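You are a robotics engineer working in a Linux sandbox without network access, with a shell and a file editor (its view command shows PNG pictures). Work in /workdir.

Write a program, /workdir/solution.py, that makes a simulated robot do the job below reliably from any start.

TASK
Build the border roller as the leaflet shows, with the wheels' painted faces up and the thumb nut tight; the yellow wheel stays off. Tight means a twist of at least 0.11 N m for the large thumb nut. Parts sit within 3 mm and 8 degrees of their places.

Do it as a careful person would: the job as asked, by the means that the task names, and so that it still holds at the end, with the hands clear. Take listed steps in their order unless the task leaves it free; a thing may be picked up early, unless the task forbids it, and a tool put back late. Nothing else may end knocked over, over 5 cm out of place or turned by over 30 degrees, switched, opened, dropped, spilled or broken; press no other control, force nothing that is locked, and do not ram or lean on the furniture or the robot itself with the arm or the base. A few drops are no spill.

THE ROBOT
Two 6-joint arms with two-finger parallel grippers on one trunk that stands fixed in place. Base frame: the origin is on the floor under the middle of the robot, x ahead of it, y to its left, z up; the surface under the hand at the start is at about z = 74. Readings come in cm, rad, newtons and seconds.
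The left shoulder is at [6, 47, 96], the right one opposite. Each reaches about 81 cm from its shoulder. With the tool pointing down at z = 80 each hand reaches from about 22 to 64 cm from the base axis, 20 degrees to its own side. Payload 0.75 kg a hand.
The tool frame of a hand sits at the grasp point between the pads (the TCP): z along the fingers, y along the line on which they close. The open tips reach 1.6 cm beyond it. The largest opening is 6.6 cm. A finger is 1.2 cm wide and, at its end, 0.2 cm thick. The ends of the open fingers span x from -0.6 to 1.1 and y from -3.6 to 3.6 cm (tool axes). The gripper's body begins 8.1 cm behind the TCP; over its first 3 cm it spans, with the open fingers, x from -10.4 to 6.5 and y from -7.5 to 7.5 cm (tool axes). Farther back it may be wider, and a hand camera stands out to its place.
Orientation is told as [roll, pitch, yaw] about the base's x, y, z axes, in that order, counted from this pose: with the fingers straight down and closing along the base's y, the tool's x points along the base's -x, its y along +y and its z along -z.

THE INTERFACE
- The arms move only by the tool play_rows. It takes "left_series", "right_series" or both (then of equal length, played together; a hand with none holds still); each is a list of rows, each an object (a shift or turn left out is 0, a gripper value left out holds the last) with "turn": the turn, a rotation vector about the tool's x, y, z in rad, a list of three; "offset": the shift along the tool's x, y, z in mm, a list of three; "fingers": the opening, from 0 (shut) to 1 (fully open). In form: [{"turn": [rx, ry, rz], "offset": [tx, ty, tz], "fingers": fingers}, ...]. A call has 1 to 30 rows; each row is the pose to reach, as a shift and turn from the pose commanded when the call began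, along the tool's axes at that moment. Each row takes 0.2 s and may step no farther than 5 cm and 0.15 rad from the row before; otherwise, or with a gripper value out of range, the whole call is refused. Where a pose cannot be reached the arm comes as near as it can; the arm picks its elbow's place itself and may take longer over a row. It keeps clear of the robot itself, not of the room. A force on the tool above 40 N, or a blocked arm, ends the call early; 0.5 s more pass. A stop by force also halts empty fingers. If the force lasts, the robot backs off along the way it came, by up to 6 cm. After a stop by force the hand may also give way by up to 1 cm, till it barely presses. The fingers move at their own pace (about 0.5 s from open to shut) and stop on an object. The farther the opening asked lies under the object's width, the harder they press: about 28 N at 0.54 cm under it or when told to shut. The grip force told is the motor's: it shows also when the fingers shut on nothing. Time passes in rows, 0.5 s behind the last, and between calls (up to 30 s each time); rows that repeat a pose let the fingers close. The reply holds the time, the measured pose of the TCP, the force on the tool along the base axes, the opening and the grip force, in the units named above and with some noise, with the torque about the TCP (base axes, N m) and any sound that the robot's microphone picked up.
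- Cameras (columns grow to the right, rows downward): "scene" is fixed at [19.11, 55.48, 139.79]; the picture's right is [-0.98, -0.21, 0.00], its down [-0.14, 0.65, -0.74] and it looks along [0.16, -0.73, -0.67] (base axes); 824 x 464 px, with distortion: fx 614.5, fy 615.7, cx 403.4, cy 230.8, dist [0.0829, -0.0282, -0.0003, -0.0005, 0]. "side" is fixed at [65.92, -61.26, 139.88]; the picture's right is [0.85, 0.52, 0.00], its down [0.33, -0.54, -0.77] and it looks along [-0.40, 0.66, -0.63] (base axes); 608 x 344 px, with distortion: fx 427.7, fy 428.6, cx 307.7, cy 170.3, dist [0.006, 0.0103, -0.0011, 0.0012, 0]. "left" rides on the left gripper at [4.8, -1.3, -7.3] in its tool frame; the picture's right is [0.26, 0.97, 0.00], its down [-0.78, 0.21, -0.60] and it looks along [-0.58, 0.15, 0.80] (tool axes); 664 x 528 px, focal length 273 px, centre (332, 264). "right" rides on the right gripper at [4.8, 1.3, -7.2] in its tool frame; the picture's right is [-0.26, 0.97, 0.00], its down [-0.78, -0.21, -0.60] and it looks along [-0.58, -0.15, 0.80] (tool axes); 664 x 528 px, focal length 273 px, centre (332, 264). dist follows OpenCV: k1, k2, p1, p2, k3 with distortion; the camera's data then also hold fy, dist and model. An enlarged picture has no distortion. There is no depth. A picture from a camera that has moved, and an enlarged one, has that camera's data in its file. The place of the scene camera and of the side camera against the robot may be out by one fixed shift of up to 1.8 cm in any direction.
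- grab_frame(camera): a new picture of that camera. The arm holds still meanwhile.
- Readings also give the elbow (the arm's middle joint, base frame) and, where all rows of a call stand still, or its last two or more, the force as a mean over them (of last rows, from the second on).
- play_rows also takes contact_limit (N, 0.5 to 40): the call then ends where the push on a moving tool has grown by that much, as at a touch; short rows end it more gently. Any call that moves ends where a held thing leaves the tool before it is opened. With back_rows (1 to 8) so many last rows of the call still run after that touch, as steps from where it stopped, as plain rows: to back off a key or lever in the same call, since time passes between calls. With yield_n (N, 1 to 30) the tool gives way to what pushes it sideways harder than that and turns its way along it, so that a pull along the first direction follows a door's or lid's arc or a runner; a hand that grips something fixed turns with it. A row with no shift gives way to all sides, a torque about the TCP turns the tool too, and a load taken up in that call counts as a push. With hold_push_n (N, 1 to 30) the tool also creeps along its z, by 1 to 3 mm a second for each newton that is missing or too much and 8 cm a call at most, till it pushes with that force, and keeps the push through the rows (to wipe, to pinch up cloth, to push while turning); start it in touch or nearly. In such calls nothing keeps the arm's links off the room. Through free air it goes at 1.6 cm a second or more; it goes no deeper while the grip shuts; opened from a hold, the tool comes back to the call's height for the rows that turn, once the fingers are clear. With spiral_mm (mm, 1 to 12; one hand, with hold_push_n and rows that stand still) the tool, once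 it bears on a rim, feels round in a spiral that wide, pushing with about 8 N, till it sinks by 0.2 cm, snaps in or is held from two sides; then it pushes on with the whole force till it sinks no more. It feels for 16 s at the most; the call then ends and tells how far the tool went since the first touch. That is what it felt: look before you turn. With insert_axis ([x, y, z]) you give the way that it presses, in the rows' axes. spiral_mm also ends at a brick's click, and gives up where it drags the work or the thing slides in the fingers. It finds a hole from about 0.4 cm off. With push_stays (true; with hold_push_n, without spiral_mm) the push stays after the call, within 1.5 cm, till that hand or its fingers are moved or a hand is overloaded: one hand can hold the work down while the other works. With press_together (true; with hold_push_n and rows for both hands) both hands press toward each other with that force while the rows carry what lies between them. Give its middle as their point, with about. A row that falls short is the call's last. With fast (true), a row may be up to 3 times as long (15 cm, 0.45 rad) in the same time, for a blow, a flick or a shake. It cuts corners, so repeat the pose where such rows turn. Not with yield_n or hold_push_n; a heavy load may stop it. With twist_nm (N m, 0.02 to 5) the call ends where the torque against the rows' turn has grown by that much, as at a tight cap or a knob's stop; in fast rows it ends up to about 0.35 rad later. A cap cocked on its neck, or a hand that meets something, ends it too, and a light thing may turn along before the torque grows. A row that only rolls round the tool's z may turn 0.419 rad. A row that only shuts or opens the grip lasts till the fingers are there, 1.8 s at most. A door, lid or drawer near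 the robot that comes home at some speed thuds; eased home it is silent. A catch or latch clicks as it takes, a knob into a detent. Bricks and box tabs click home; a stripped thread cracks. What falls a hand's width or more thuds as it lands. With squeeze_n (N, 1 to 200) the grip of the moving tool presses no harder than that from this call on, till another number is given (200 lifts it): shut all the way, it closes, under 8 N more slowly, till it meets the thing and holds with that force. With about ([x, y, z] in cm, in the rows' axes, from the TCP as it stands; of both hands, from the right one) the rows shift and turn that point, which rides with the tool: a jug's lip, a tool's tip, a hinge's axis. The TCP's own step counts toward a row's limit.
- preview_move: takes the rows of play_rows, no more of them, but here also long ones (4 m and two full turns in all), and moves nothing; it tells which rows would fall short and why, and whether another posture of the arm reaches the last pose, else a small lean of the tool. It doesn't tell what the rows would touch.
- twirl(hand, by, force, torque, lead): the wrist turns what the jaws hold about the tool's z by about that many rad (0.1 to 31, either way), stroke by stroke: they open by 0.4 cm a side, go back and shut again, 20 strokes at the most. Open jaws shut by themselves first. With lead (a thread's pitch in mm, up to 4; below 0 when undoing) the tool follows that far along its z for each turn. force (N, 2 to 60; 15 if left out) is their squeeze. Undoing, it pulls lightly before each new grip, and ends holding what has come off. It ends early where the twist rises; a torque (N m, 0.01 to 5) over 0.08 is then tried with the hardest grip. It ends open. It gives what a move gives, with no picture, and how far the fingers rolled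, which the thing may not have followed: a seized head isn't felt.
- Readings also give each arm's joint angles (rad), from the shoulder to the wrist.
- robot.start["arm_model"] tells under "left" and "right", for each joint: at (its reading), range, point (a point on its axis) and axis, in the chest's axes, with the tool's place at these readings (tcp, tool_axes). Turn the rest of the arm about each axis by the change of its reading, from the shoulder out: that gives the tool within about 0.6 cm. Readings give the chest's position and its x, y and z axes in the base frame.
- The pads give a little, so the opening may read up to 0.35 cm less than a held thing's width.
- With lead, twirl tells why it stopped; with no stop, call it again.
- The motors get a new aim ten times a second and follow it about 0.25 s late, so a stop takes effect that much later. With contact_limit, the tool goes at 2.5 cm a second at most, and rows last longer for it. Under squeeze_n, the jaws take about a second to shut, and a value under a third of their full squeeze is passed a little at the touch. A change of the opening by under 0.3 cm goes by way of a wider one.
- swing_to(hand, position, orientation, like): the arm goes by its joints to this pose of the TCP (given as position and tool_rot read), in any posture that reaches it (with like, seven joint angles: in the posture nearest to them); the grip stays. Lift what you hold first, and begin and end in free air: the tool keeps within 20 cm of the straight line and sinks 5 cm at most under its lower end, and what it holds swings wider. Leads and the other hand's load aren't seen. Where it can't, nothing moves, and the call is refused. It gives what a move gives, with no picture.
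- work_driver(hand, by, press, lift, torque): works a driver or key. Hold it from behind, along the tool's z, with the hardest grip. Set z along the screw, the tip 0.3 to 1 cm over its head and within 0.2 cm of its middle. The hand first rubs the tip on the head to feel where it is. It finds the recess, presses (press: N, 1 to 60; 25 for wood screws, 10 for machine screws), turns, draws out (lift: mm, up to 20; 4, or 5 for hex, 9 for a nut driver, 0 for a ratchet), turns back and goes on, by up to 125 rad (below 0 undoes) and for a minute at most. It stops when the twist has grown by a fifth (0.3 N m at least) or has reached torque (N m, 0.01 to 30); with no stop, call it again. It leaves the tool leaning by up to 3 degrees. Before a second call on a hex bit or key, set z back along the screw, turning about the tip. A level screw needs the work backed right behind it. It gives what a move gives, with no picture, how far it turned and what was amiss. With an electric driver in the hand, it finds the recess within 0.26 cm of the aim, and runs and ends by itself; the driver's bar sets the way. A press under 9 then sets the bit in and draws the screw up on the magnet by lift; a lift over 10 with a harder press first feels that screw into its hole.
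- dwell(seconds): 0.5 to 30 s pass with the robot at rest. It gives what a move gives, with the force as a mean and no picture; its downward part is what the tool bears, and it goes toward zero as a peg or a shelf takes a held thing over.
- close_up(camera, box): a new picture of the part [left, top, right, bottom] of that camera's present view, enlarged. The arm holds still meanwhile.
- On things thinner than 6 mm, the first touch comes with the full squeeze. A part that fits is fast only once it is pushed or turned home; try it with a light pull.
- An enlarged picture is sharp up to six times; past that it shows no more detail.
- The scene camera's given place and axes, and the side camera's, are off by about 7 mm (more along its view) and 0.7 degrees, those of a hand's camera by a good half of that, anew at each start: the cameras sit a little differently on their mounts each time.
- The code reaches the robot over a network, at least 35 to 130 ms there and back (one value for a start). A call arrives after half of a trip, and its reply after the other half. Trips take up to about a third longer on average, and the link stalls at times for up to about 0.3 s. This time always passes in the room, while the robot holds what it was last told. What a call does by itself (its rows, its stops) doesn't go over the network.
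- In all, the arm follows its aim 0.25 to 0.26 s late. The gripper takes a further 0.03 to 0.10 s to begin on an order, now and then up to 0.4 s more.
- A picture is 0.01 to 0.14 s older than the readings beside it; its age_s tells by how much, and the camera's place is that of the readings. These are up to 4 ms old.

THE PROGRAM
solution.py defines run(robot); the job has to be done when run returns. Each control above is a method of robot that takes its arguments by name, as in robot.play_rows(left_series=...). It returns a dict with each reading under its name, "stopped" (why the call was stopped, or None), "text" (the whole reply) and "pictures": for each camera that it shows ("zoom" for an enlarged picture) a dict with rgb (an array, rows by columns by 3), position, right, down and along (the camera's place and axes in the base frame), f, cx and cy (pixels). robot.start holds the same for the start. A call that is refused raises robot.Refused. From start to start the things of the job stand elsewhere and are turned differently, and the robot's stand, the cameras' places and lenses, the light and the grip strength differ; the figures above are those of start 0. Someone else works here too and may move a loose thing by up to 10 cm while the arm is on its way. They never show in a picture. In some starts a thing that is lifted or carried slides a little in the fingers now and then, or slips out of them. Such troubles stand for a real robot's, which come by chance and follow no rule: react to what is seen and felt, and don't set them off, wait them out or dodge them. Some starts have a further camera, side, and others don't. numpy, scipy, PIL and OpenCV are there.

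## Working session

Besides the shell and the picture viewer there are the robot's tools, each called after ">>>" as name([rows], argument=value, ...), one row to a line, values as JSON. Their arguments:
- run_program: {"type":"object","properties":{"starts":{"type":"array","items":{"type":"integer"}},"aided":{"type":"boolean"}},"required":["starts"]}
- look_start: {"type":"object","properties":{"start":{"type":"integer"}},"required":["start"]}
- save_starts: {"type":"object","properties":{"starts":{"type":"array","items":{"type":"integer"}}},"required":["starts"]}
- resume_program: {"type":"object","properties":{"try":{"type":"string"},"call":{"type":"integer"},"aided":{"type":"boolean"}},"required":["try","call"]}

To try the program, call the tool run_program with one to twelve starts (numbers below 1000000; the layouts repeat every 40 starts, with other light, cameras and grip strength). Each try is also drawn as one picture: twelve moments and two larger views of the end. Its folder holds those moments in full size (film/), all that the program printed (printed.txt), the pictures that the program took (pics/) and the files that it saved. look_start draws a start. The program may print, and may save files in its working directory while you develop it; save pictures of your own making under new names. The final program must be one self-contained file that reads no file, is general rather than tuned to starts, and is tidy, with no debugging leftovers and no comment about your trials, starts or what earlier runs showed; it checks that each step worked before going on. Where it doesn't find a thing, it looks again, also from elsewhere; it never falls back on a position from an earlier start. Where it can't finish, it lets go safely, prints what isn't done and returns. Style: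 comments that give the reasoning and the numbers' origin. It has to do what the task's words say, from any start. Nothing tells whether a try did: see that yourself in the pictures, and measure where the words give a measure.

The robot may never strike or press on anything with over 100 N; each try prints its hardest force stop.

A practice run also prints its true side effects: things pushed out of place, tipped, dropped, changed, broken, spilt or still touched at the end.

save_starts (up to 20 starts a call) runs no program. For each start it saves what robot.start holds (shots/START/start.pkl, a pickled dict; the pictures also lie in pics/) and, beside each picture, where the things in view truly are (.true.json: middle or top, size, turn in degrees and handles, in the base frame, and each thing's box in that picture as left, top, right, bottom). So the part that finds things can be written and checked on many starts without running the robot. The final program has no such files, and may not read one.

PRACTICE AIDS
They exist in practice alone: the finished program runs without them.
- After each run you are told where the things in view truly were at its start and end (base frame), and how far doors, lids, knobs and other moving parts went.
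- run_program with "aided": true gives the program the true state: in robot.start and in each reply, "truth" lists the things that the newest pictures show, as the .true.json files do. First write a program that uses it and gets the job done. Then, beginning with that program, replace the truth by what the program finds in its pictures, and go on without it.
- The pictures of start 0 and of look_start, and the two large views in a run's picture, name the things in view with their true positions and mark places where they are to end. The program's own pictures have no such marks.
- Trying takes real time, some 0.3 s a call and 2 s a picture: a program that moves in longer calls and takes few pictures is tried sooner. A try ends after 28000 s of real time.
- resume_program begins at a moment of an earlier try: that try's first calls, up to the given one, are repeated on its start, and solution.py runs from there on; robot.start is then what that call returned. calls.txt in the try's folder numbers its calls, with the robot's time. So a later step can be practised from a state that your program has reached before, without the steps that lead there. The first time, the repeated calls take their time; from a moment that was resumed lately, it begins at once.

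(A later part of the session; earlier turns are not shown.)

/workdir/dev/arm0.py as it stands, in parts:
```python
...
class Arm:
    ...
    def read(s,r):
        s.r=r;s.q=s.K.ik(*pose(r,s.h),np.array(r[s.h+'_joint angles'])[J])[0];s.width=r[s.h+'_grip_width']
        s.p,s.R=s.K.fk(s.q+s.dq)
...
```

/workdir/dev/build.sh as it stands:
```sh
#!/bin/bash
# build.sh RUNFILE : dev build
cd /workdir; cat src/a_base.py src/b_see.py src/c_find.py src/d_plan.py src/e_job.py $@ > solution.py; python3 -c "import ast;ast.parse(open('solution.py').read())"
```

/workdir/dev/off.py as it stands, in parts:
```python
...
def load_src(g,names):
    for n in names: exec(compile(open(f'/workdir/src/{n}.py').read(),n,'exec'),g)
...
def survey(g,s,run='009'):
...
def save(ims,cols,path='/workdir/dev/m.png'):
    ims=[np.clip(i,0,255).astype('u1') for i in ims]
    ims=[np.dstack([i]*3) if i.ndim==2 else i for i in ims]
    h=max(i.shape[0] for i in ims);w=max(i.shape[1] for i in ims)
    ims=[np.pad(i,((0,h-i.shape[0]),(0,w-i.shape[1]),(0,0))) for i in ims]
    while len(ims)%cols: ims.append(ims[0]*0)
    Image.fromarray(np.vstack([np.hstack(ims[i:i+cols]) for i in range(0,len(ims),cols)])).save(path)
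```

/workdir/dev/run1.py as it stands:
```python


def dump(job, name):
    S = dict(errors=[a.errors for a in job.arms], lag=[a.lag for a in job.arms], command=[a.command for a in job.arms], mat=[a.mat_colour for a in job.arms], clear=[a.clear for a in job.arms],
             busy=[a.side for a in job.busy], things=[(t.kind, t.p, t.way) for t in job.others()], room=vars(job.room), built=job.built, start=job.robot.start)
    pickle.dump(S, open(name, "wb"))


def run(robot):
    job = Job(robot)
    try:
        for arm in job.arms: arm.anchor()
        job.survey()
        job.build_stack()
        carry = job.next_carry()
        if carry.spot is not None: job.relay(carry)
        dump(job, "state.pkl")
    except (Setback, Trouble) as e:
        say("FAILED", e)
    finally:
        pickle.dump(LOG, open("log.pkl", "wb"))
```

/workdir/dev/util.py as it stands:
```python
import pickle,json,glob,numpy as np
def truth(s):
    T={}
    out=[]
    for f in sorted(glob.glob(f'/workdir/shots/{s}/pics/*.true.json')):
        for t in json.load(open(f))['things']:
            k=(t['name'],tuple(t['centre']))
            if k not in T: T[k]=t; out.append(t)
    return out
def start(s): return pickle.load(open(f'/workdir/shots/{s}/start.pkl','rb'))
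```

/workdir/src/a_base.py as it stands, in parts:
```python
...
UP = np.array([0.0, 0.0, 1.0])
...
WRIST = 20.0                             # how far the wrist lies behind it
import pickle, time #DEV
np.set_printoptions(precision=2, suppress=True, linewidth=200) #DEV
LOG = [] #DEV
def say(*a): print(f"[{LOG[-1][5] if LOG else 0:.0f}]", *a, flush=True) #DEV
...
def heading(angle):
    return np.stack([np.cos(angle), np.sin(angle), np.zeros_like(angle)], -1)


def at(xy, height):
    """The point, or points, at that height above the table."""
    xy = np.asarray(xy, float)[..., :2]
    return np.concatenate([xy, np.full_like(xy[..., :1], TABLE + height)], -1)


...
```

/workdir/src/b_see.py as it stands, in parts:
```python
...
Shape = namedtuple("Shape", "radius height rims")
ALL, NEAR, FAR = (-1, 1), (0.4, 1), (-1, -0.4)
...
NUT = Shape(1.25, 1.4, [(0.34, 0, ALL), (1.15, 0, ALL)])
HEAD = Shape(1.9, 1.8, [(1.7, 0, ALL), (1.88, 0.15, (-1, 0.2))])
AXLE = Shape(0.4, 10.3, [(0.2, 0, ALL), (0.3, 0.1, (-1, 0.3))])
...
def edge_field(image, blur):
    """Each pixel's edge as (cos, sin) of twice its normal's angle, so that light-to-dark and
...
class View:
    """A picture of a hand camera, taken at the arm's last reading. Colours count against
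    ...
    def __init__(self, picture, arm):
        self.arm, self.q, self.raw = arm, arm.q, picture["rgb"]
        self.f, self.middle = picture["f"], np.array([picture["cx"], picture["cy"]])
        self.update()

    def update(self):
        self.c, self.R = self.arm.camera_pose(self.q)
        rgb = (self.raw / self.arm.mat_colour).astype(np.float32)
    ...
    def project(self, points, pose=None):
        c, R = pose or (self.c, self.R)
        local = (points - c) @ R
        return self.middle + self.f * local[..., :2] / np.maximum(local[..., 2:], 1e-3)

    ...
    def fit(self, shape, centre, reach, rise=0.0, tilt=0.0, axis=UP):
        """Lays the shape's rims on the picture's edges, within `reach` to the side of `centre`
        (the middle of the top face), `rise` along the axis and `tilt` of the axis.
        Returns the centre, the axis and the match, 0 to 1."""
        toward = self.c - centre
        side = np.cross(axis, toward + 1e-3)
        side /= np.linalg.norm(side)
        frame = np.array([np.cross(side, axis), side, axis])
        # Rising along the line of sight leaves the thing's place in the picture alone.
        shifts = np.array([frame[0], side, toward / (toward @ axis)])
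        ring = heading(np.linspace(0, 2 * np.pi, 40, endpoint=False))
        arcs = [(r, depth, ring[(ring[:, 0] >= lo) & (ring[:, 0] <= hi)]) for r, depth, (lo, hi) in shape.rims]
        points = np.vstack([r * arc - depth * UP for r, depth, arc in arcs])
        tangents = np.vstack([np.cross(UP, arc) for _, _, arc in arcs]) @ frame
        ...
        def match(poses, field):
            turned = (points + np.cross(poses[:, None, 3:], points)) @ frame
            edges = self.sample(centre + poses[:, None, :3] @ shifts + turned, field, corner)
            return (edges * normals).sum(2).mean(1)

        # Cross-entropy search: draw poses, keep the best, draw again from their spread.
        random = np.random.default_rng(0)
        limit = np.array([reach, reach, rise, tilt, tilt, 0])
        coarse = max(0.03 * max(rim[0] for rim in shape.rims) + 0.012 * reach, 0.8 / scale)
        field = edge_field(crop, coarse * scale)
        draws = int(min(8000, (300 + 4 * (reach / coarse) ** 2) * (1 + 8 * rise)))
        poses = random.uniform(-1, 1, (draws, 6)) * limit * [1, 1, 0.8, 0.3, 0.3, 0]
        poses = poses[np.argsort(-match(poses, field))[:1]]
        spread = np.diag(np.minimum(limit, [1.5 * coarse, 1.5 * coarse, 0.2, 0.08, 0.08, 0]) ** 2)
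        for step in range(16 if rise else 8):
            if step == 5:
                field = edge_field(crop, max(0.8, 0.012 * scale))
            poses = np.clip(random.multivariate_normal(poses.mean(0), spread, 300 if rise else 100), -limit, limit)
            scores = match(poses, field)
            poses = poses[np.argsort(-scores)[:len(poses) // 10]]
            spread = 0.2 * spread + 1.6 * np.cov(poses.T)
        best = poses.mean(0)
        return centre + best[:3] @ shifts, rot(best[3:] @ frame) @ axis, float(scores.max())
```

View /workdir/dev/m.png

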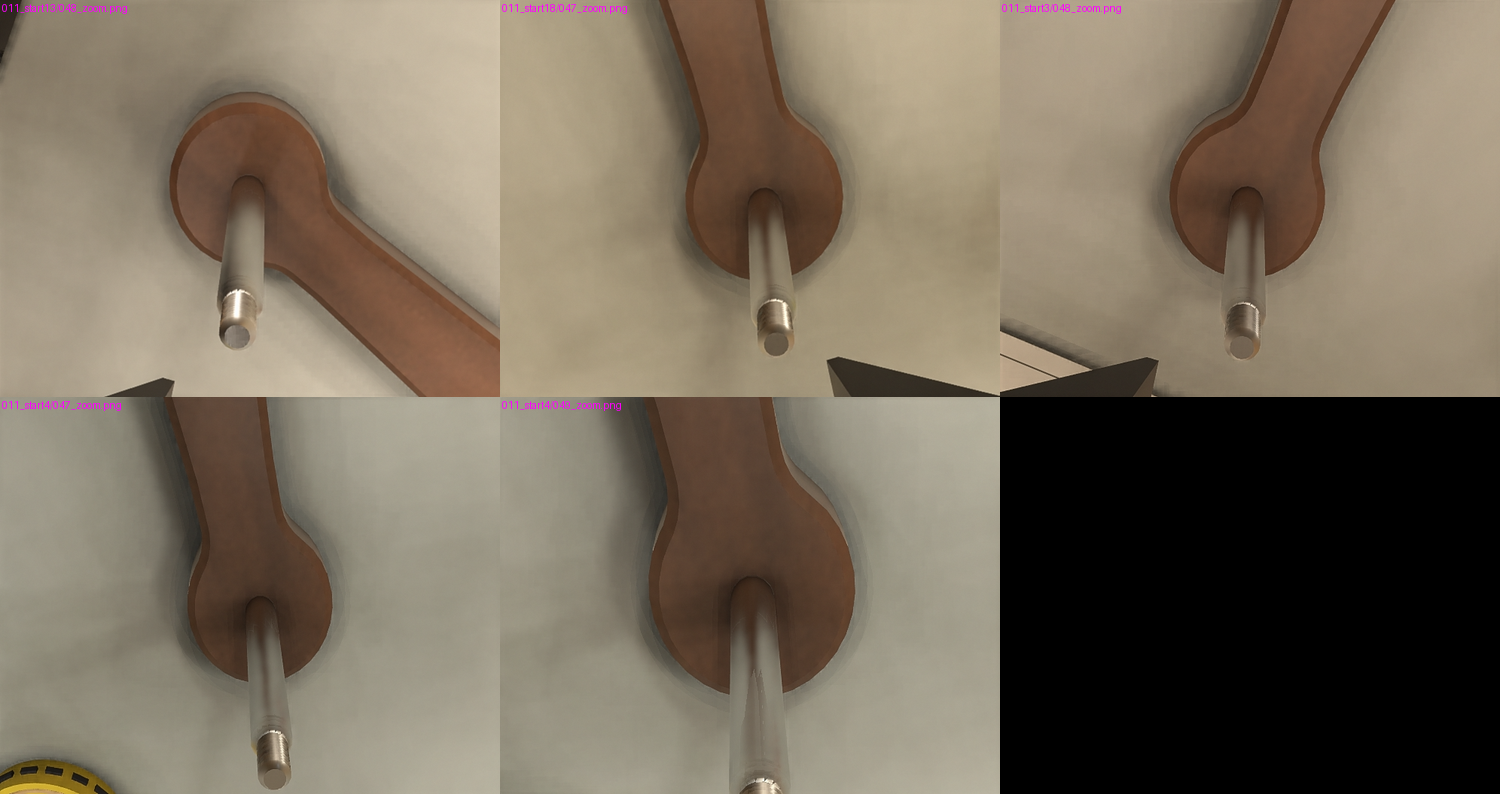

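```bash
cd /workdir; python3 - <<'E'
b=open('src/b_see.py').read()
b=b.replace('''        self.update()

    def update''','''        self.update()
        VIEWS.append((arm.side, self.c, self.R, self.f, self.middle, arm.mat_colour, arm.p, arm.R)); self.number = len(VIEWS) - 1 #DEV

    def update''')
b=b.replace('''        toward = self.c - centre
        side''','''        FITS.append((self.number, tuple(shape), centre, reach, rise, tilt, axis, traceback.extract_stack()[-2].name)) #DEV
        toward = self.c - centre
        side''')
open('src/b_see.py','w').write(b)
a=open('src/a_base.py').read()
a=a.replace('import pickle, time #DEV','import pickle, time, traceback #DEV').replace('LOG = [] #DEV','LOG = []; VIEWS = []; FITS = [] #DEV')
open('src/a_base.py','w').write(a)
r=open('dev/run1.py').read()
r=r.replace('pickle.dump(LOG, open("log.pkl", "wb"))','pickle.dump((LOG, VIEWS, FITS), open("log.pkl", "wb"))')
open('dev/run1.py','w').write(r)
E
cat > dev/t16.py <<'E'
from off import *
import json,re
load_src(globals(),['a_base','b_see','c_find','d_plan'])
out=[]
for s,n in((13,48),(18,47),(3,48),(4,47),(4,49)):
    arms,views=survey(globals(),s,'011');txt=open(f'../runs/011_start{s}/printed.txt').read()
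    for a,l in zip(arms.values(),[l for l in txt.split('\n') if 'errors' in l]):
        e=np.array(re.findall(r'-?\d+\.?\d*',l.split('errors')[1]),float);a.errors=e/np.r_[[57.3]*6,[10]*3,[57.3]*3]
    L=pickle.load(open(f'../runs/011_start{s}/log.pkl','rb'));l=L[-2] if (s,n)==(4,47) else L[-1];a=arms[l[0]];a.q=l[2]
    j=json.load(open(f'../runs/011_start{s}/pics/{n:03d}_zoom.json'));j['rgb']=np.array(Image.open(f'../runs/011_start{s}/pics/{n:03d}_zoom.png').convert('RGB'))
    v=View(j,a);h=np.array(re.search(r'PICK handle \[(.*?)\]',txt)[1].split(),float);c=at(h,1.8)
    for rims in (HEAD.rims,[(1.9,.2,(-1,0)),(1.9,1.6,(.3,1))],[(1.9,.2,(-1,0)),(1.9,1.2,(.3,1))],[(1.85,.2,(-1,0)),(1.85,1.6,(.3,1))],[(1.8,.2,(-1,0)),(1.8,1.6,(.3,1))],[(1.95,.2,(-1,0)),(1.95,1.6,(.3,1))],[(1.9,.2,(-1,.2))]):
        f=v.fit(HEAD._replace(rims=rims),c,2.0);print(s,n,rims,(f[0]-c)*10,round(f[2],2))
    c=v.fit(HEAD._replace(rims=[(1.9,.2,(-1,0)),(1.9,1.6,(.3,1))]),c,2.0)[0]
    im=v.raw.copy()
    for r,d,col in((1.7,0,(255,0,255)),(1.9,.2,(0,255,255)),(1.9,1.6,(0,0,255)),(.2,-8.5,(0,255,0)),(.4,0,(0,255,0))):
        for p in v.project(c+r*heading(np.arange(0,6.28,.2))-d*UP): cv2.circle(im,tuple(np.round(p).astype(int)),1,col,-1)
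    out.append(im)
save(out,3)
E
cd dev; python3 t16.py
```

```text
13 48 [(1.7, 0, (-1, 1)), (1.88, 0.15, (-1, 0.2))] [-3.93  2.27  0.  ] 0.19
13 48 [(1.9, 0.2, (-1, 0)), (1.9, 1.6, (0.3, 1))] [-2.17  1.11  0.  ] 0.39
13 48 [(1.9, 0.2, (-1, 0)), (1.9, 1.2, (0.3, 1))] [-2.35  1.47  0.  ] 0.43
13 48 [(1.85, 0.2, (-1, 0)), (1.85, 1.6, (0.3, 1))] [-2.54  1.1   0.  ] 0.43
13 48 [(1.8, 0.2, (-1, 0)), (1.8, 1.6, (0.3, 1))] [-0.35  0.18  0.  ] 0.31
13 48 [(1.95, 0.2, (-1, 0)), (1.95, 1.6, (0.3, 1))] [-2.34  0.85  0.  ] 0.17
13 48 [(1.9, 0.2, (-1, 0.2))] [-2.26  1.39  0.  ] 0.35
18 47 [(1.7, 0, (-1, 1)), (1.88, 0.15, (-1, 0.2))] [1.42 3.24 0.  ] 0.26
18 47 [(1.9, 0.2, (-1, 0)), (1.9, 1.6, (0.3, 1))] [1.29 3.48 0.  ] 0.27
18 47 [(1.9, 0.2, (-1, 0)), (1.9, 1.2, (0.3, 1))] [1.57 3.48 0.  ] 0.25
18 47 [(1.85, 0.2, (-1, 0)), (1.85, 1.6, (0.3, 1))] [2.06 2.78 0.  ] 0.31
18 47 [(1.8, 0.2, (-1, 0)), (1.8, 1.6, (0.3, 1))] [2.29 3.31 0.  ] 0.27
18 47 [(1.95, 0.2, (-1, 0)), (1.95, 1.6, (0.3, 1))] [0.99 3.66 0.  ] 0.25
18 47 [(1.9, 0.2, (-1, 0.2))] [1.58 3.63 0.  ] 0.24
3 48 [(1.7, 0, (-1, 1)), (1.88, 0.15, (-1, 0.2))] [1.15 0.58 0.  ] 0.19
3 48 [(1.9, 0.2, (-1, 0)), (1.9, 1.6, (0.3, 1))] [ 1.99 -0.84  0.  ] 0.27
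3 48 [(1.9, 0.2, (-1, 0)), (1.9, 1.2, (0.3, 1))] [ 1.72 -0.09  0.  ] 0.17
3 48 [(1.85, 0.2, (-1, 0)), (1.85, 1.6, (0.3, 1))] [ 2.47 -0.68  0.  ] 0.29
3 48 [(1.8, 0.2, (-1, 0)), (1.8, 1.6, (0.3, 1))] [ 3.55 -0.97  0.  ] 0.28
3 48 [(1.95, 0.2, (-1, 0)), (1.95, 1.6, (0.3, 1))] [ 1.54 -0.83  0.  ] 0.12
3 48 [(1.9, 0.2, (-1, 0.2))] [ 1.54 -0.89  0.  ] 0.36
4 47 [(1.7, 0, (-1, 1)), (1.88, 0.15, (-1, 0.2))] [3.55 2.42 0.  ] 0.36
4 47 [(1.9, 0.2, (-1, 0)), (1.9, 1.6, (0.3, 1))] [3.4  2.36 0.  ] 0.48
4 47 [(1.9, 0.2, (-1, 0)), (1.9, 1.2, (0.3, 1))] [3.36 2.37 0.  ] 0.48
4 47 [(1.85, 0.2, (-1, 0)), (1.85, 1.6, (0.3, 1))] [4.58 2.47 0.  ] 0.24
4 47 [(1.8, 0.2, (-1, 0)), (1.8, 1.6, (0.3, 1))] [4.65 2.41 0.  ] 0.28
4 47 [(1.95, 0.2, (-1, 0)), (1.95, 1.6, (0.3, 1))] [3.13 2.57 0.  ] 0.25
4 47 [(1.9, 0.2, (-1, 0.2))] [3.37 2.39 0.  ] 0.69
4 49 [(1.7, 0, (-1, 1)), (1.88, 0.15, (-1, 0.2))] [4.9  2.47 0.  ] 0.19
4 49 [(1.9, 0.2, (-1, 0)), (1.9, 1.6, (0.3, 1))] [3.71 2.56 0.  ] 0.46
4 49 [(1.9, 0.2, (-1, 0)), (1.9, 1.2, (0.3, 1))] [3.64 2.52 0.  ] 0.45
4 49 [(1.85, 0.2, (-1, 0)), (1.85, 1.6, (0.3, 1))] [4.6 2.5 0. ] 0.25
4 49 [(1.8, 0.2, (-1, 0)), (1.8, 1.6, (0.3, 1))] [4.98 2.56 0.  ] 0.24
4 49 [(1.95, 0.2, (-1, 0)), (1.95, 1.6, (0.3, 1))] [3.49 3.13 0.  ] 0.24
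4 49 [(1.9, 0.2, (-1, 0.2))] [3.67 2.6  0.  ] 0.63
```

View /workdir/dev/m.png

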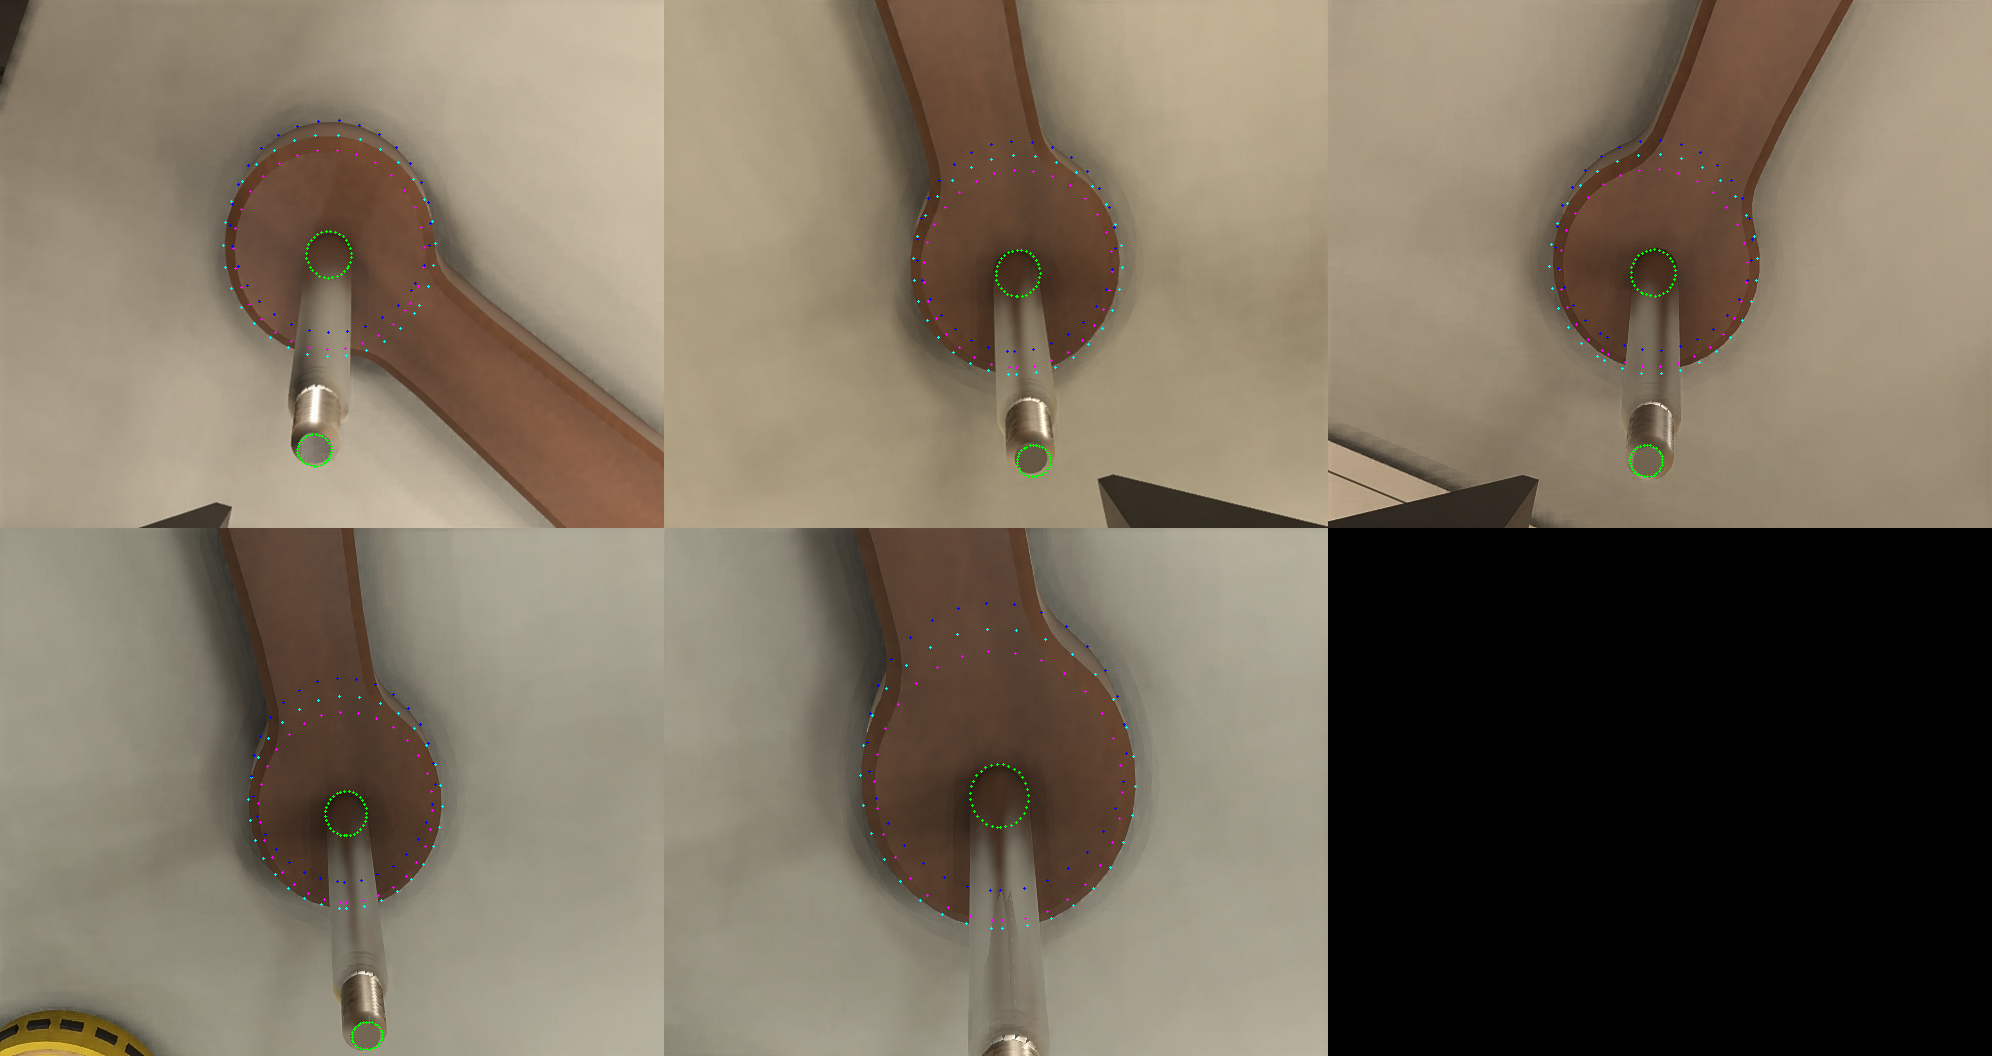

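```bash
cd /workdir; python3 - <<'E'
b=open('src/b_see.py').read()
b=b.replace('''        coarse = max(0.03 * max(rim[0] for rim in shape.rims) + 0.012 * reach, 0.8 / scale)
''','''        size = max(rim[0] for rim in shape.rims)
        coarse = max(0.03 * size + 0.012 * reach, 0.8 / scale)
        fine = max(0.012, 0 if rise else 0.02 * size, 0.8 / scale)    # the distance may be 2 % out
''')
b=b.replace('edge_field(crop, max(0.8, 0.012 * scale))','edge_field(crop, fine * scale)')
b=b.replace('HEAD = Shape(1.9, 1.8, [(1.7, 0, ALL), (1.88, 0.15, (-1, 0.2))])','HEAD = Shape(1.9, 1.8, [(1.88, 0.2, ALL)])')
open('src/b_see.py','w').write(b)
t=open('dev/t16.py').read()
import re
t=re.sub(r'for rims in \(.*\):','for rims in (HEAD.rims,[(1.9,.2,ALL)],[(1.85,.2,ALL)]):',t)
open('dev/t16.py','w').write(t)
E
cd dev; python3 t16.py; cd ..; dev/build.sh dev/run1.py
```

```text
13 48 [(1.88, 0.2, (-1, 1))] [-2.05  1.11  0.  ] 0.58
13 48 [(1.9, 0.2, (-1, 1))] [-2.06  1.02  0.  ] 0.55
13 48 [(1.85, 0.2, (-1, 1))] [-2.27  1.2   0.  ] 0.55
18 47 [(1.88, 0.2, (-1, 1))] [1.12 2.88 0.  ] 0.55
18 47 [(1.9, 0.2, (-1, 1))] [1.25 3.23 0.  ] 0.52
18 47 [(1.85, 0.2, (-1, 1))] [1.05 2.88 0.  ] 0.48
3 48 [(1.88, 0.2, (-1, 1))] [ 1.86 -0.43  0.  ] 0.51
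3 48 [(1.9, 0.2, (-1, 1))] [ 1.67 -0.62  0.  ] 0.52
3 48 [(1.85, 0.2, (-1, 1))] [ 1.68 -0.6   0.  ] 0.52
4 47 [(1.88, 0.2, (-1, 1))] [3.56 2.46 0.  ] 0.56
4 47 [(1.9, 0.2, (-1, 1))] [3.5  2.44 0.  ] 0.57
4 47 [(1.85, 0.2, (-1, 1))] [3.76 2.49 0.  ] 0.48
4 49 [(1.88, 0.2, (-1, 1))] [3.77 2.75 0.  ] 0.56
4 49 [(1.9, 0.2, (-1, 1))] [3.8  2.78 0.  ] 0.56
4 49 [(1.85, 0.2, (-1, 1))] [3.65 2.55 0.  ] 0.48
```

>>> run_program(starts=[13,18,4,3])

```text
start 13: the program ran to its end; ended at 326 s after 244 calls; force stops 0; side effects: none; picture: runs/012_start13/film.png
truly, at the start (base frame, cm): roller handle middle [34.0, 2.8, 79.1], turned -10.0 degrees; black spacer middle [45.6, 12.8, 74.4], turned 86.0 degrees; blue wave wheel middle [55.6, 20.0, 74.8], turned 88.0 degrees; black spacer middle [33.7, 15.3, 74.4], turned -63.0 degrees; green tree wheel middle [28.5, -9.5, 74.8], turned -134.0 degrees; black spacer middle [34.8, -20.9, 74.4], turned 2.0 degrees; red hill wheel middle [48.8, 2.5, 74.8], turned 107.0 degrees; large thumb nut middle [29.3, 21.2, 74.7], turned -20.0 degrees; red globe segment middle [35.6, -30.3, 79.9], turned -90.0 degrees; blue globe segment middle [27.4, -30.3, 79.9], turned -90.0 degrees; green globe segment middle [43.8, -30.3, 79.9], turned -90.0 degrees; drying board middle [39.7, -30.0, 74.9], turned -90.0 degrees; yellow road wheel middle [50.7, -7.0, 74.8], turned -129.0 degrees; purple globe segment middle [52.0, -30.3, 79.9], turned -90.0 degrees; globe pillar middle [43.2, -40.5, 84.0], turned 180.0 degrees; model hut middle [43.8, 47.8, 75.3], turned 180.0 degrees
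truly, at the end (base frame, cm): roller handle middle [31.7, 4.8, 79.1], turned 21.0 degrees; black spacer middle [24.2, 1.9, 78.6], turned 56.0 degrees; blue wave wheel middle [24.3, 1.9, 77.4], turned -2.0 degrees; black spacer middle [24.3, 1.9, 76.2], turned -111.0 degrees; green tree wheel middle [24.2, 1.9, 79.8], turned -134.0 degrees; red hill wheel middle [24.2, 1.9, 82.2], turned 77.0 degrees; large thumb nut middle [28.3, -12.3, 74.7], turned -21.0 degrees; blue globe segment middle [27.4, -30.3, 79.9], turned -90.0 degrees; red globe segment middle [35.6, -30.3, 79.9], turned -90.0 degrees; drying board middle [39.7, -30.0, 74.9], turned -90.0 degrees; green globe segment middle [43.8, -30.3, 79.9], turned -90.0 degrees; yellow road wheel middle [50.7, -7.0, 74.8], turned -129.0 degrees; purple globe segment middle [52.0, -30.3, 79.9], turned -90.0 degrees; south cap middle [29.7, -43.0, 79.3], turned -90.0 degrees; globe pillar middle [43.2, -40.5, 84.0], turned 180.0 degrees; weighted globe foot middle [39.7, -55.0, 75.7], turned -90.0 degrees
and [-0.03 -0.01  0.01] [ 0.1  -0.01  0.  ] 0.87 at [-0.25  0.01  0.32] w 5.1
[215]   aimed [-0.67 -0.48  0.47]
[216]     depth 0.5 [-0.06 -0.44 -0.34] [0.9, 3.1, 5.0]
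[217]     depth 1.0 [-0.17 -0.75 -0.55] [-2.7, -5.8, 2.2]
[218]     depth 1.8 [-0.18 -0.38 -0.78] [1.0, 2.9, 3.8]
[220]     depth 2.6 [ 0.31  0.32 -0.1 ] [-1.4, -3.2, 2.7]
[221]     seat [-0.4  -1.28 -0.05]
[226]   axle [-0.91 -0.56] 0.77 [-0.54 -0.25] 0.65
[226]   seated? green [-0.29 -0.31 -1.38] 0.78 green [ 0.19 -0.29]
[226] cost 5
[226] PICK spacer [ 34.56 -20.68] right 90.0 -10.0
[231]   find spacer [-0.01 -0.07] 0.71 spacer
[233]   find spacer [ 0.39 -0.51] 0.7 spacer
[238]   closed 1.9 [ 0.31  0.17 -0.94]
[240]   in hand [ 0.2  -0.14  0.46] [ 1.28 -1.2   0.26] 0.87 at [0.09 0.02 1.01] w 1.9
[240]   THREAD 15.0
[245]   axle [-0.15 -0.33] 0.83 [ 0.19 -0.23] 0.67
[245]   in hand [-0.14  0.03  0.17] [-0.29  1.73 -0.08] 0.85 at [0.08 0.03 1.02] w 1.9
[250]   aimed [ 0.68 -0.62 -0.75]
[251]     depth 0.5 [-0.15  0.29 -2.69] [-4.7, -9.0, 1.6]
[252]     depth 1.0 [0.23 0.92 0.01] [1.1, 2.4, 4.2]
[253]     depth 1.8 [ 0.09  1.26 -0.4 ] [1.5, 2.6, 3.5]
[255]     depth 2.6 [ 0.1   0.79 -0.52] [2.0, 4.5, 3.9]
[256]     seat [ 0.5   0.73 -0.64]
[261]   axle [-0.05  1.68] 0.75 [0.4  0.94] 0.76
[261]   seated? spacer [-0.35 -0.26  0.24] 0.81 spacer [0.02 0.05]
[261] cost 8
[261] PICK red [48.56  2.62] left -45.0 20.0
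[268]   find red [-0.06  0.68] 0.89 red
[270]   find red [ 0.36 -0.21] 0.9 red
[275]   closed 5.06 [-1.17 -0.07 -1.23]
[277]   in hand [ 0.41 -0.24  0.13] [ 0.12  0.12 -0.04] 0.88 at [-0.24  0.06  0.42] w 5.06
[277]   THREAD -75.0
[282]   axle [-0.45  1.09] 0.74 [0.39 1.39] 0.74
[282]   in hand [-0.01 -0.    0.02] [ 0.03 -0.04 -0.01] 0.87 at [-0.24  0.06  0.42] w 5.06
[287]   aimed [ 2.39 -0.08 -0.07]
[289]     depth 0.5 [-0.21  0.11 -1.87] [-2.2, 3.5, 2.1]
[290]     depth 1.0 [ 0.6   0.35 -0.75] [0.1, -1.5, 4.5]
[291]     depth 1.8 [ 0.84 -0.12 -1.06] [0.1, -2.8, 4.5]
[292]     depth 2.6 [ 0.47 -0.59 -0.33] [2.4, -2.6, 4.8]
[293]     seat [ 0.35 -0.19  0.16]
[299]   axle [-0.1  -0.41] 0.83 [ 0.38 -0.31] 0.74
[299]   seated? red [-0.36  0.62  3.16] 0.63 red [ 0.18 -0.3 ]
[299] PICK nut [29.15 21.42] left -90.0 25.0
[306]   find nut [0.07 0.38] 0.89 nut
[308]   find nut [-0.01 -0.05] 0.87 nut
[313]   closed 2.22 [ 0.02  1.25 -1.57]
[315]   relay to [ 28. -12.]
[318]   in hand [-0.02  0.79  0.39] [-0.2   0.65  0.1 ] 0.87 at [-0.29  0.08  0.66] w 2.22
[322]   set down [ 0.62 -0.48  0.38]

start 18: the program ran to its end; ended at 300 s after 228 calls; force stops 0; side effects: none; picture: runs/012_start18/film.png
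truly, at the start (base frame, cm): roller handle middle [28.1, -5.2, 79.1], turned -165.0 degrees; black spacer middle [19.9, -19.0, 74.4], turned 49.0 degrees; blue wave wheel middle [45.9, -2.6, 74.8], turned 7.0 degrees; black spacer middle [29.0, -20.7, 74.4], turned 43.0 degrees; green tree wheel middle [35.1, 7.0, 74.8], turned -101.0 degrees; black spacer middle [29.2, -26.5, 74.4], turned 48.0 degrees; red hill wheel middle [46.9, 13.6, 74.8], turned -53.0 degrees; large thumb nut middle [35.5, 13.6, 74.7], turned -74.0 degrees; yellow road wheel middle [45.7, -12.0, 74.8], turned -129.0 degrees; red globe segment middle [30.6, -35.3, 79.9], turned -90.0 degrees; green globe segment middle [38.8, -35.3, 79.9], turned -90.0 degrees; blue globe segment middle [22.4, -35.3, 79.9], turned -90.0 degrees; purple globe segment middle [47.0, -35.3, 79.9], turned -90.0 degrees; drying board middle [34.7, -35.0, 74.9], turned -90.0 degrees; model hut middle [38.8, 42.8, 75.3], turned 180.0 degrees; leaflet middle [66.6, -6.6, 87.3], turned -100.0 degrees
truly, at the end (base frame, cm): roller handle middle [26.2, -8.0, 79.1], turned -76.0 degrees; black spacer middle [24.3, -0.2, 81.0], turned -84.0 degrees; blue wave wheel middle [24.3, -0.3, 77.4], turned 81.0 degrees; black spacer middle [24.3, -0.2, 76.2], turned 90.0 degrees; green tree wheel middle [24.3, -0.2, 79.8], turned -87.0 degrees; black spacer middle [24.3, -0.2, 78.6], turned 3.0 degrees; red hill wheel middle [24.3, -0.2, 82.2], turned 66.0 degrees; large thumb nut middle [35.5, 13.6, 74.7], turned -74.0 degrees; yellow road wheel middle [45.7, -12.0, 74.8], turned -129.0 degrees; blue globe segment middle [22.4, -35.3, 79.9], turned -90.0 degrees; red globe segment middle [30.6, -35.3, 79.9], turned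 -90.0 degrees; green globe segment middle [38.8, -35.3, 79.9], turned -90.0 degrees; drying board middle [34.7, -35.0, 74.9], turned -90.0 degrees; globe pillar middle [38.2, -45.5, 84.0], turned 180.0 degrees; purple globe segment middle [47.0, -35.3, 79.9], turned -90.0 degrees; south cap middle [24.7, -48.0, 79.3], turned -90.0 degrees
green [34.94  7.35] left -60.0 0.0
[192]   find green [ 0.82 -0.79] 0.89 green
[194]   find green [0.25 0.  ] 0.89 green
[198]   closed 4.99 [1.51 0.12 0.03]
[200]   in hand [-0.03  2.13 -0.4 ] [0.09 0.24 0.  ] 0.86 at [0.06 0.08 0.26] w 4.99
[200]   THREAD -45.0
[204]   axle [ 0.87 -1.32] 0.83 [ 1.42 -0.81] 0.83
[204]   in hand [ 0.   -0.01 -0.04] [-0.13  0.01  0.  ] 0.86 at [0.06 0.07 0.26] w 4.99
[209]   aimed [-0.73  0.47 -1.29]
[210]     depth 0.5 [-0.17  0.46 -0.5 ] [0.2, -2.0, 4.4]
[211]     depth 1.0 [-0.47  0.06 -0.97] [1.0, -0.2, 3.6]
[212]     depth 1.8 [ 0.29  0.27 -1.05] [-0.5, 0.6, 3.3]
[213]     depth 2.6 [ 0.36  0.26 -0.05] [0.6, -2.8, 4.1]
[214]     seat [-0.06  0.53 -0.14]
[220]   axle [-0.03  0.31] 0.86 [0.24 0.14] 0.77
[220]   seated? green [-0.28  0.19  0.72] 0.81 green [ 0.17 -0.27]
[220] cost 7
[220] PICK spacer [ 19.93 -18.75] right -180.0 15.0
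[229]   find spacer [0.67 0.06] 0.67 spacer
[230]   find spacer [ 0.43 -0.55] 0.56 spacer
[235]   closed 1.9 [-0.23  0.25 -0.32]
[237]   in hand [-0.4   0.18  0.23] [ 0.11  1.72 -0.  ] 0.73 at [-0.06  0.04  1.08] w 1.9
[237]   THREAD 45.0
[244]   axle [-1.53  0.99] 0.87 [-1.52  0.82] 0.59
[244]   in hand [ 0.04 -0.04  0.32] [ 1.12 -0.45 -0.3 ] 0.85 at [-0.05  0.04  1.12] w 1.9
[249]   aimed [-0.62 -0.83 -1.27]
[250]     depth 0.5 [-0.13  0.99  0.26] [0.3, 2.5, 4.3]
[252]     depth 1.0 [-0.19  1.27  1.65] [2.8, 3.1, 5.0]
[253]     depth 1.8 [0.69 1.27 0.57] [0.9, 2.2, 5.2]
[254]     depth 2.6 [0.36 1.57 1.09] [1.1, 3.5, 4.3]
[255]     seat [0.36 1.36 2.2 ]
[260]   axle [0.25 0.73] 0.72 [-0.09  1.27] 0.68
[260]   seated? spacer [ 0.2  -0.34  1.38] 0.81 spacer [0.03 0.01]
[260] cost 2
[260] PICK red [46.62 14.07] left -165.0 0.0
[269]   find red [-0.03 -0.9 ] 0.83 red
[271]   find red [-0.51  0.07] 0.89 red
[276]   closed 5.03 [ 0.99  0.11 -0.98]
[277]   in hand [ 0.17  0.91 -0.15] [-0.15  0.01  0.  ] 0.86 at [-0.08  0.08  0.19] w 5.03
[277]   THREAD -45.0
[285]   axle [ 1.27 -0.59] 0.8 [ 1.6  -0.77] 0.81
[285]   in hand [-0.   -0.01  0.01] [-0.02 -0.02  0.  ] 0.87 at [-0.08  0.07  0.19] w 5.03
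[290]   aimed [ 0.01 -0.04 -0.31]
[291]     depth 0.5 [-0.22  0.86 -0.49] [0.4, -2.8, 3.8]
[292]     depth 1.0 [-0.05  0.55 -0.49] [0.8, -2.1, 5.4]
[293]     depth 1.8 [-0.58  0.83 -0.5 ] [1.5, -2.8, 3.9]
[294]     depth 2.6 [ 0.3  -0.98  1.68] [-2.6, 1.7, 4.5]
[295]     seat [ 0.69 -0.47  0.7 ]
[300]   axle [ 0.38 -0.35] 0.88 [ 0.22 -0.61] 0.78
[300]   seated? red [0.17 0.25 0.43] 0.83 red [ 0.18 -0.3 ]

start 4: the program ran to its end; ended at 81 s after 47 calls; force stops 0; side effects: none; picture: runs/012_start4/film.png
truly, at the start (base frame, cm): roller handle middle [40.5, -11.7, 79.1], turned -167.0 degrees; black spacer middle [33.1, 15.0, 74.4], turned -75.0 degrees; blue wave wheel middle [46.2, 11.4, 74.8], turned -49.0 degrees; black spacer middle [35.7, 4.6, 74.4], turned 93.0 degrees; green tree wheel middle [35.7, -27.4, 74.8], turned 41.0 degrees; black spacer middle [49.3, -21.2, 74.4], turned -173.0 degrees; red hill wheel middle [39.4, -0.7, 74.8], turned 0.0 degrees; large thumb nut middle [34.6, -19.2, 74.7], turned 150.0 degrees; blue globe segment middle [32.4, -40.3, 79.9], turned -90.0 degrees; red globe segment middle [40.6, -40.3, 79.9], turned -90.0 degrees; green globe segment middle [48.8, -40.3, 79.9], turned -90.0 degrees; yellow road wheel middle [55.7, -17.0, 74.8], turned -129.0 degrees; drying board middle [44.7, -40.0, 74.9], turned -90.0 degrees; purple globe segment middle [57.0, -40.3, 79.9], turned -90.0 degrees; leaflet middle [72.1, -7.0, 87.3], turned -94.0 degrees; globe pillar middle [48.2, -50.5, 84.0], turned 180.0 degrees
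truly, at the end (base frame, cm): roller handle middle [39.2, -11.2, 79.1], turned -156.0 degrees; black spacer middle [33.1, 15.0, 74.4], turned -75.0 degrees; blue wave wheel middle [46.2, 11.4, 74.8], turned -49.0 degrees; black spacer middle [35.7, 4.6, 74.4], turned 93.0 degrees; green tree wheel middle [35.7, -27.4, 74.8], turned 41.0 degrees; black spacer middle [49.3, -21.2, 74.4], turned -173.0 degrees; red hill wheel middle [39.4, -0.7, 74.8], turned 0.0 degrees; large thumb nut middle [34.6, -19.2, 74.7], turned 150.0 degrees; yellow road wheel middle [55.7, -17.0, 74.8], turned -129.0 degrees; leaflet middle [72.1, -7.0, 87.3], turned -94.0 degrees; red globe segment middle [40.6, -40.3, 79.9], turned -90.0 degrees; drying board middle [44.7, -40.0, 74.9], turned -90.0 degrees; blue globe segment middle [32.4, -40.3, 79.9], turned -90.0 degrees; green globe segment middle [48.8, -40.3, 79.9], turned -90.0 degrees; model hut middle [48.8, 37.8, 75.3], turned 180.0 degrees; purple globe segment middle [57.0, -40.3, 79.9], turned -90.0 degrees
[56] survey [('blue', [46.6, 11.3]), ('green', [35.9, -27.5]), ('red', [39.7, -0.8]), ('yellow', [55.9, -17.2]), ('spacer', [36.0, 4.5]), ('spacer', [33.5, 14.9]), ('spacer', [49.5, -21.3]), ('nut', [34.8, -19.3]), ('handle', [48.4, -10.2])] -168.0 0.7691887 0.3197419837866489 {'leaflet': np.float64(59.944046631564845), 'board': np.float64(-34.999999999999915), 'left': np.float64(17.00000000000084), 'near': np.float64(25.59999999999995)}
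[56]   errors [ 0.49 -0.07 -0.4  -0.87 -0.15  0.03] [ 4.1  -3.29 -0.23] [-0.42 -0.41 -0.29]
[56]   errors [-0.47  0.09 -0.02  0.85 -0.58 -2.9 ] [-4.56 -0.55  2.42] [-0.29  0.19  0.08]
[56] PICK handle [ 48.4 -10.2] right 15.0 10.0
[71]   head [1.78 2.18] 0.56
[72]   head [ 0.09 -0.56] 0.59
[77]   closed 0.68 [ 0.85  0.54 -1.22]
[77]   to [30.  2.] 75.00000000000001
[81] STOPPED clock: 80.9
left_position: [26.89, 30.13, 106.34]
left_tool_rot: [0.002, -0.019, -0.676]
left_ft_force: [1.2, 0.6, 1.2]
left_moment: [0.09, 0.21, -0.03]
left_grip_width: 6.59
left_grasp_force: 0.0
left_joint angles: [0.681, -0.311, 0.0, 1.883, -0.002, 1.55, 0.005]
left_elbow: [3.21, 49.23, 126.07]
right_position: [40.51, -4.91, 84.12]
right_tool_rot: [-0.009, -0.162, 0.794]
right_ft_force: [-9.2, -9.5, -0.8]
right_moment: [0.31, -0.13, 0.01]
right_grip_width: 0.0
right_grasp_force: 25.2
right_joint angles: [0.894, 0.684, 0.0, 1.285, -0.028, 1.012, 0.112]
right_elbow: [20.79, -28.73, 115.38]
right joints allow a turn about the tool's z of: [2.793, -3.142]
chest position: [0.02, 0.0, 96.0]
chest axes: [[1.0, 0.0, 0.0], [0.0, 1.0, 0.0], [0.0, 0.0, 1.0]]
stopped in row 9 (right hand): the held thing left the tool; the commanded pose is now the measured one
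[81] FAILED the right arm was stopped: stopped in row 9 (right hand): the held thing left the tool; the commanded pose is now the measured one

start 3: the program ran to its end; ended at 337 s after 243 calls; force stops 0; side effects: none; picture: runs/012_start3/film.png
truly, at the start (base frame, cm): roller handle middle [43.5, 19.3, 79.1], turned -175.0 degrees; black spacer middle [27.2, -18.1, 74.4], turned 67.0 degrees; blue wave wheel middle [47.7, 31.4, 74.8], turned 147.0 degrees; black spacer middle [49.4, 12.4, 74.4], turned 4.0 degrees; green tree wheel middle [26.3, -3.1, 74.8], turned -132.0 degrees; black spacer middle [24.3, -13.9, 74.4], turned -179.0 degrees; red hill wheel middle [27.0, 16.9, 74.8], turned 138.0 degrees; large thumb nut middle [48.4, 5.2, 74.7], turned -89.0 degrees; yellow road wheel middle [45.7, -2.0, 74.8], turned -129.0 degrees; red globe segment middle [30.6, -25.3, 79.9], turned -90.0 degrees; blue globe segment middle [22.4, -25.3, 79.9], turned -90.0 degrees; green globe segment middle [38.8, -25.3, 79.9], turned -90.0 degrees; drying board middle [34.7, -25.0, 74.9], turned -90.0 degrees; purple globe segment middle [47.0, -25.3, 79.9], turned -90.0 degrees; model hut middle [38.8, 52.8, 75.3], turned 180.0 degrees; leaflet middle [68.7, 5.7, 87.3], turned -85.0 degrees
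truly, at the end (base frame, cm): roller handle middle [31.2, 10.1, 79.1], turned 87.0 degrees; black spacer middle [30.7, 2.1, 81.0], turned -53.0 degrees; blue wave wheel middle [30.7, 2.1, 77.4], turned 132.0 degrees; black spacer middle [30.8, 2.1, 76.2], turned 35.0 degrees; green tree wheel middle [30.7, 2.1, 79.8], turned 123.0 degrees; black spacer middle [30.8, 2.1, 78.6], turned -15.0 degrees; red hill wheel middle [30.8, 2.1, 82.2], turned 107.0 degrees; large thumb nut middle [26.6, -10.3, 74.7], turned -149.0 degrees; red globe segment middle [30.6, -25.3, 79.9], turned -90.0 degrees; blue globe segment middle [22.4, -25.3, 79.9], turned -90.0 degrees; green globe segment middle [38.8, -25.3, 79.9], turned -90.0 degrees; drying board middle [34.7, -25.0, 74.9], turned -90.0 degrees; yellow road wheel middle [45.7, -2.0, 74.8], turned -129.0 degrees; purple globe segment middle [47.0, -25.3, 79.9], turned -90.0 degrees; globe pillar middle [38.2, -35.5, 84.0], turned 180.0 degrees; south cap middle [24.7, -38.0, 79.3], turned -90.0 degrees
] 0.78
[222]   in hand [ 0.    0.02 -0.02] [-0.11  0.05  0.02] 0.88 at [-0.37  0.03  0.2 ] w 4.93
[227]   aimed [-0.18  1.58  0.44]
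[228]     depth 0.5 [-0.07  0.06  0.27] [1.6, 4.0, 3.9]
[229]     depth 1.0 [-0.06  0.05  1.17] [1.9, 3.4, 4.9]
[230]     depth 1.8 [-0.43  0.54  1.3 ] [2.1, 4.6, 4.7]
[232]     depth 2.6 [-0.23 -0.17  1.21] [0.0, 1.5, 3.4]
[233]     seat [-0.    0.11  1.87]
[238]   axle [0.33 0.14] 0.78 [-0.15 -0.06] 0.77
[238]   seated? green [ 0.5   0.16 -0.24] 0.77 green [ 0.18 -0.28]
[238] cost 11
[238] PICK spacer [ 26.57 -18.03] right 90.0 -20.0
[244]   find spacer [-0.39  0.17] 0.6 spacer
[246]   find spacer [-0.    0.18] 0.59 spacer
[251]   closed 1.73 [-0.32 -0.15 -0.18]
[253]   in hand [ 0.82  0.62 -0.54] [ 0.46 -0.39  0.17] 0.83 at [0.11 0.03 1.06] w 1.73
[253]   THREAD -30.0
[259]   axle [-0.02  0.78] 0.81 [-0.41  0.45] 0.79
[259]   in hand [-0.32 -0.05  0.31] [-1.78  1.66 -0.62] 0.81 at [0.08 0.03 1.09] w 1.73
[264]   aimed [ 0.71 -0.3  -0.47]
[265]     depth 0.5 [0.91 0.7  1.84] [3.9, 3.2, 4.4]
[266]     depth 1.0 [0.1  0.6  1.45] [3.6, 4.5, 4.0]
[268]     depth 1.8 [-0.31  0.3   1.07] [3.1, 4.5, 4.1]
[269]     depth 2.6 [-0.41  0.1   0.79] [3.1, 4.3, 4.1]
[270]     seat [-0.42  0.52  0.62]
[275]   axle [-0.22  1.08] 0.72 [-0.06  0.36] 0.76
[275]   seated? spacer [-0.17  0.29  1.34] 0.9 spacer [0.03 0.03]
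[275] cost 0
[275] PICK red [26.47 17.05] left -0.0 -0.0
[282]   find red [1.07 0.3 ] 0.91 red
[284]   find red [ 0.26 -0.14] 0.91 red
[290]   closed 4.94 [ 2.8  -4.65  1.79]
[292]   in hand [ 0.45 -4.05 -0.5 ] [-0.5  -0.11  0.01] 0.88 at [0.33 0.06 0.42] w 4.94
[292]   THREAD -30.0
[296]   axle [1.82 1.04] 0.83 [2.57 0.83] 0.82
[296]   in hand [ 0.07 -0.   -0.02] [-0.08  0.01  0.  ] 0.88 at [0.34 0.06 0.42] w 4.94
[300]   aimed [-0.48  0.97 -0.7 ]
[302]     depth 0.5 [-1.4  -0.4   0.22] [0.8, -2.1, 4.1]
[303]     depth 1.0 [-0.73  0.19  0.25] [1.3, -3.3, 4.4]
[304]     depth 1.8 [-0.63 -0.22 -0.39] [1.7, -4.6, 4.3]
[305]     depth 2.6 [0.09 0.19 0.9 ] [1.4, -2.5, 5.1]
[306]     seat [ 0.35 -0.58  1.49]
[312]   axle [-0.21  0.11] 0.89 [0.25 0.02] 0.82
[312]   seated? red [-0.44  0.09  0.5 ] 0.87 red [ 0.19 -0.31]
[312] PICK nut [47.78  5.29] left -45.0 20.0
[317]   find nut [1.02 0.14] 0.71 nut
[319]   find nut [-0.2  -0.16] 0.77 nut
[324]   closed 2.37 [-0.05 -0.87  0.19]
[326]   relay to [ 26. -10.]
[329]   in hand [-0.06  0.16  0.33] [-0.89  1.06  0.34] 0.87 at [-0.04  0.08  0.72] w 2.37
[333]   set down [ 1.25 -1.69  2.74]
```

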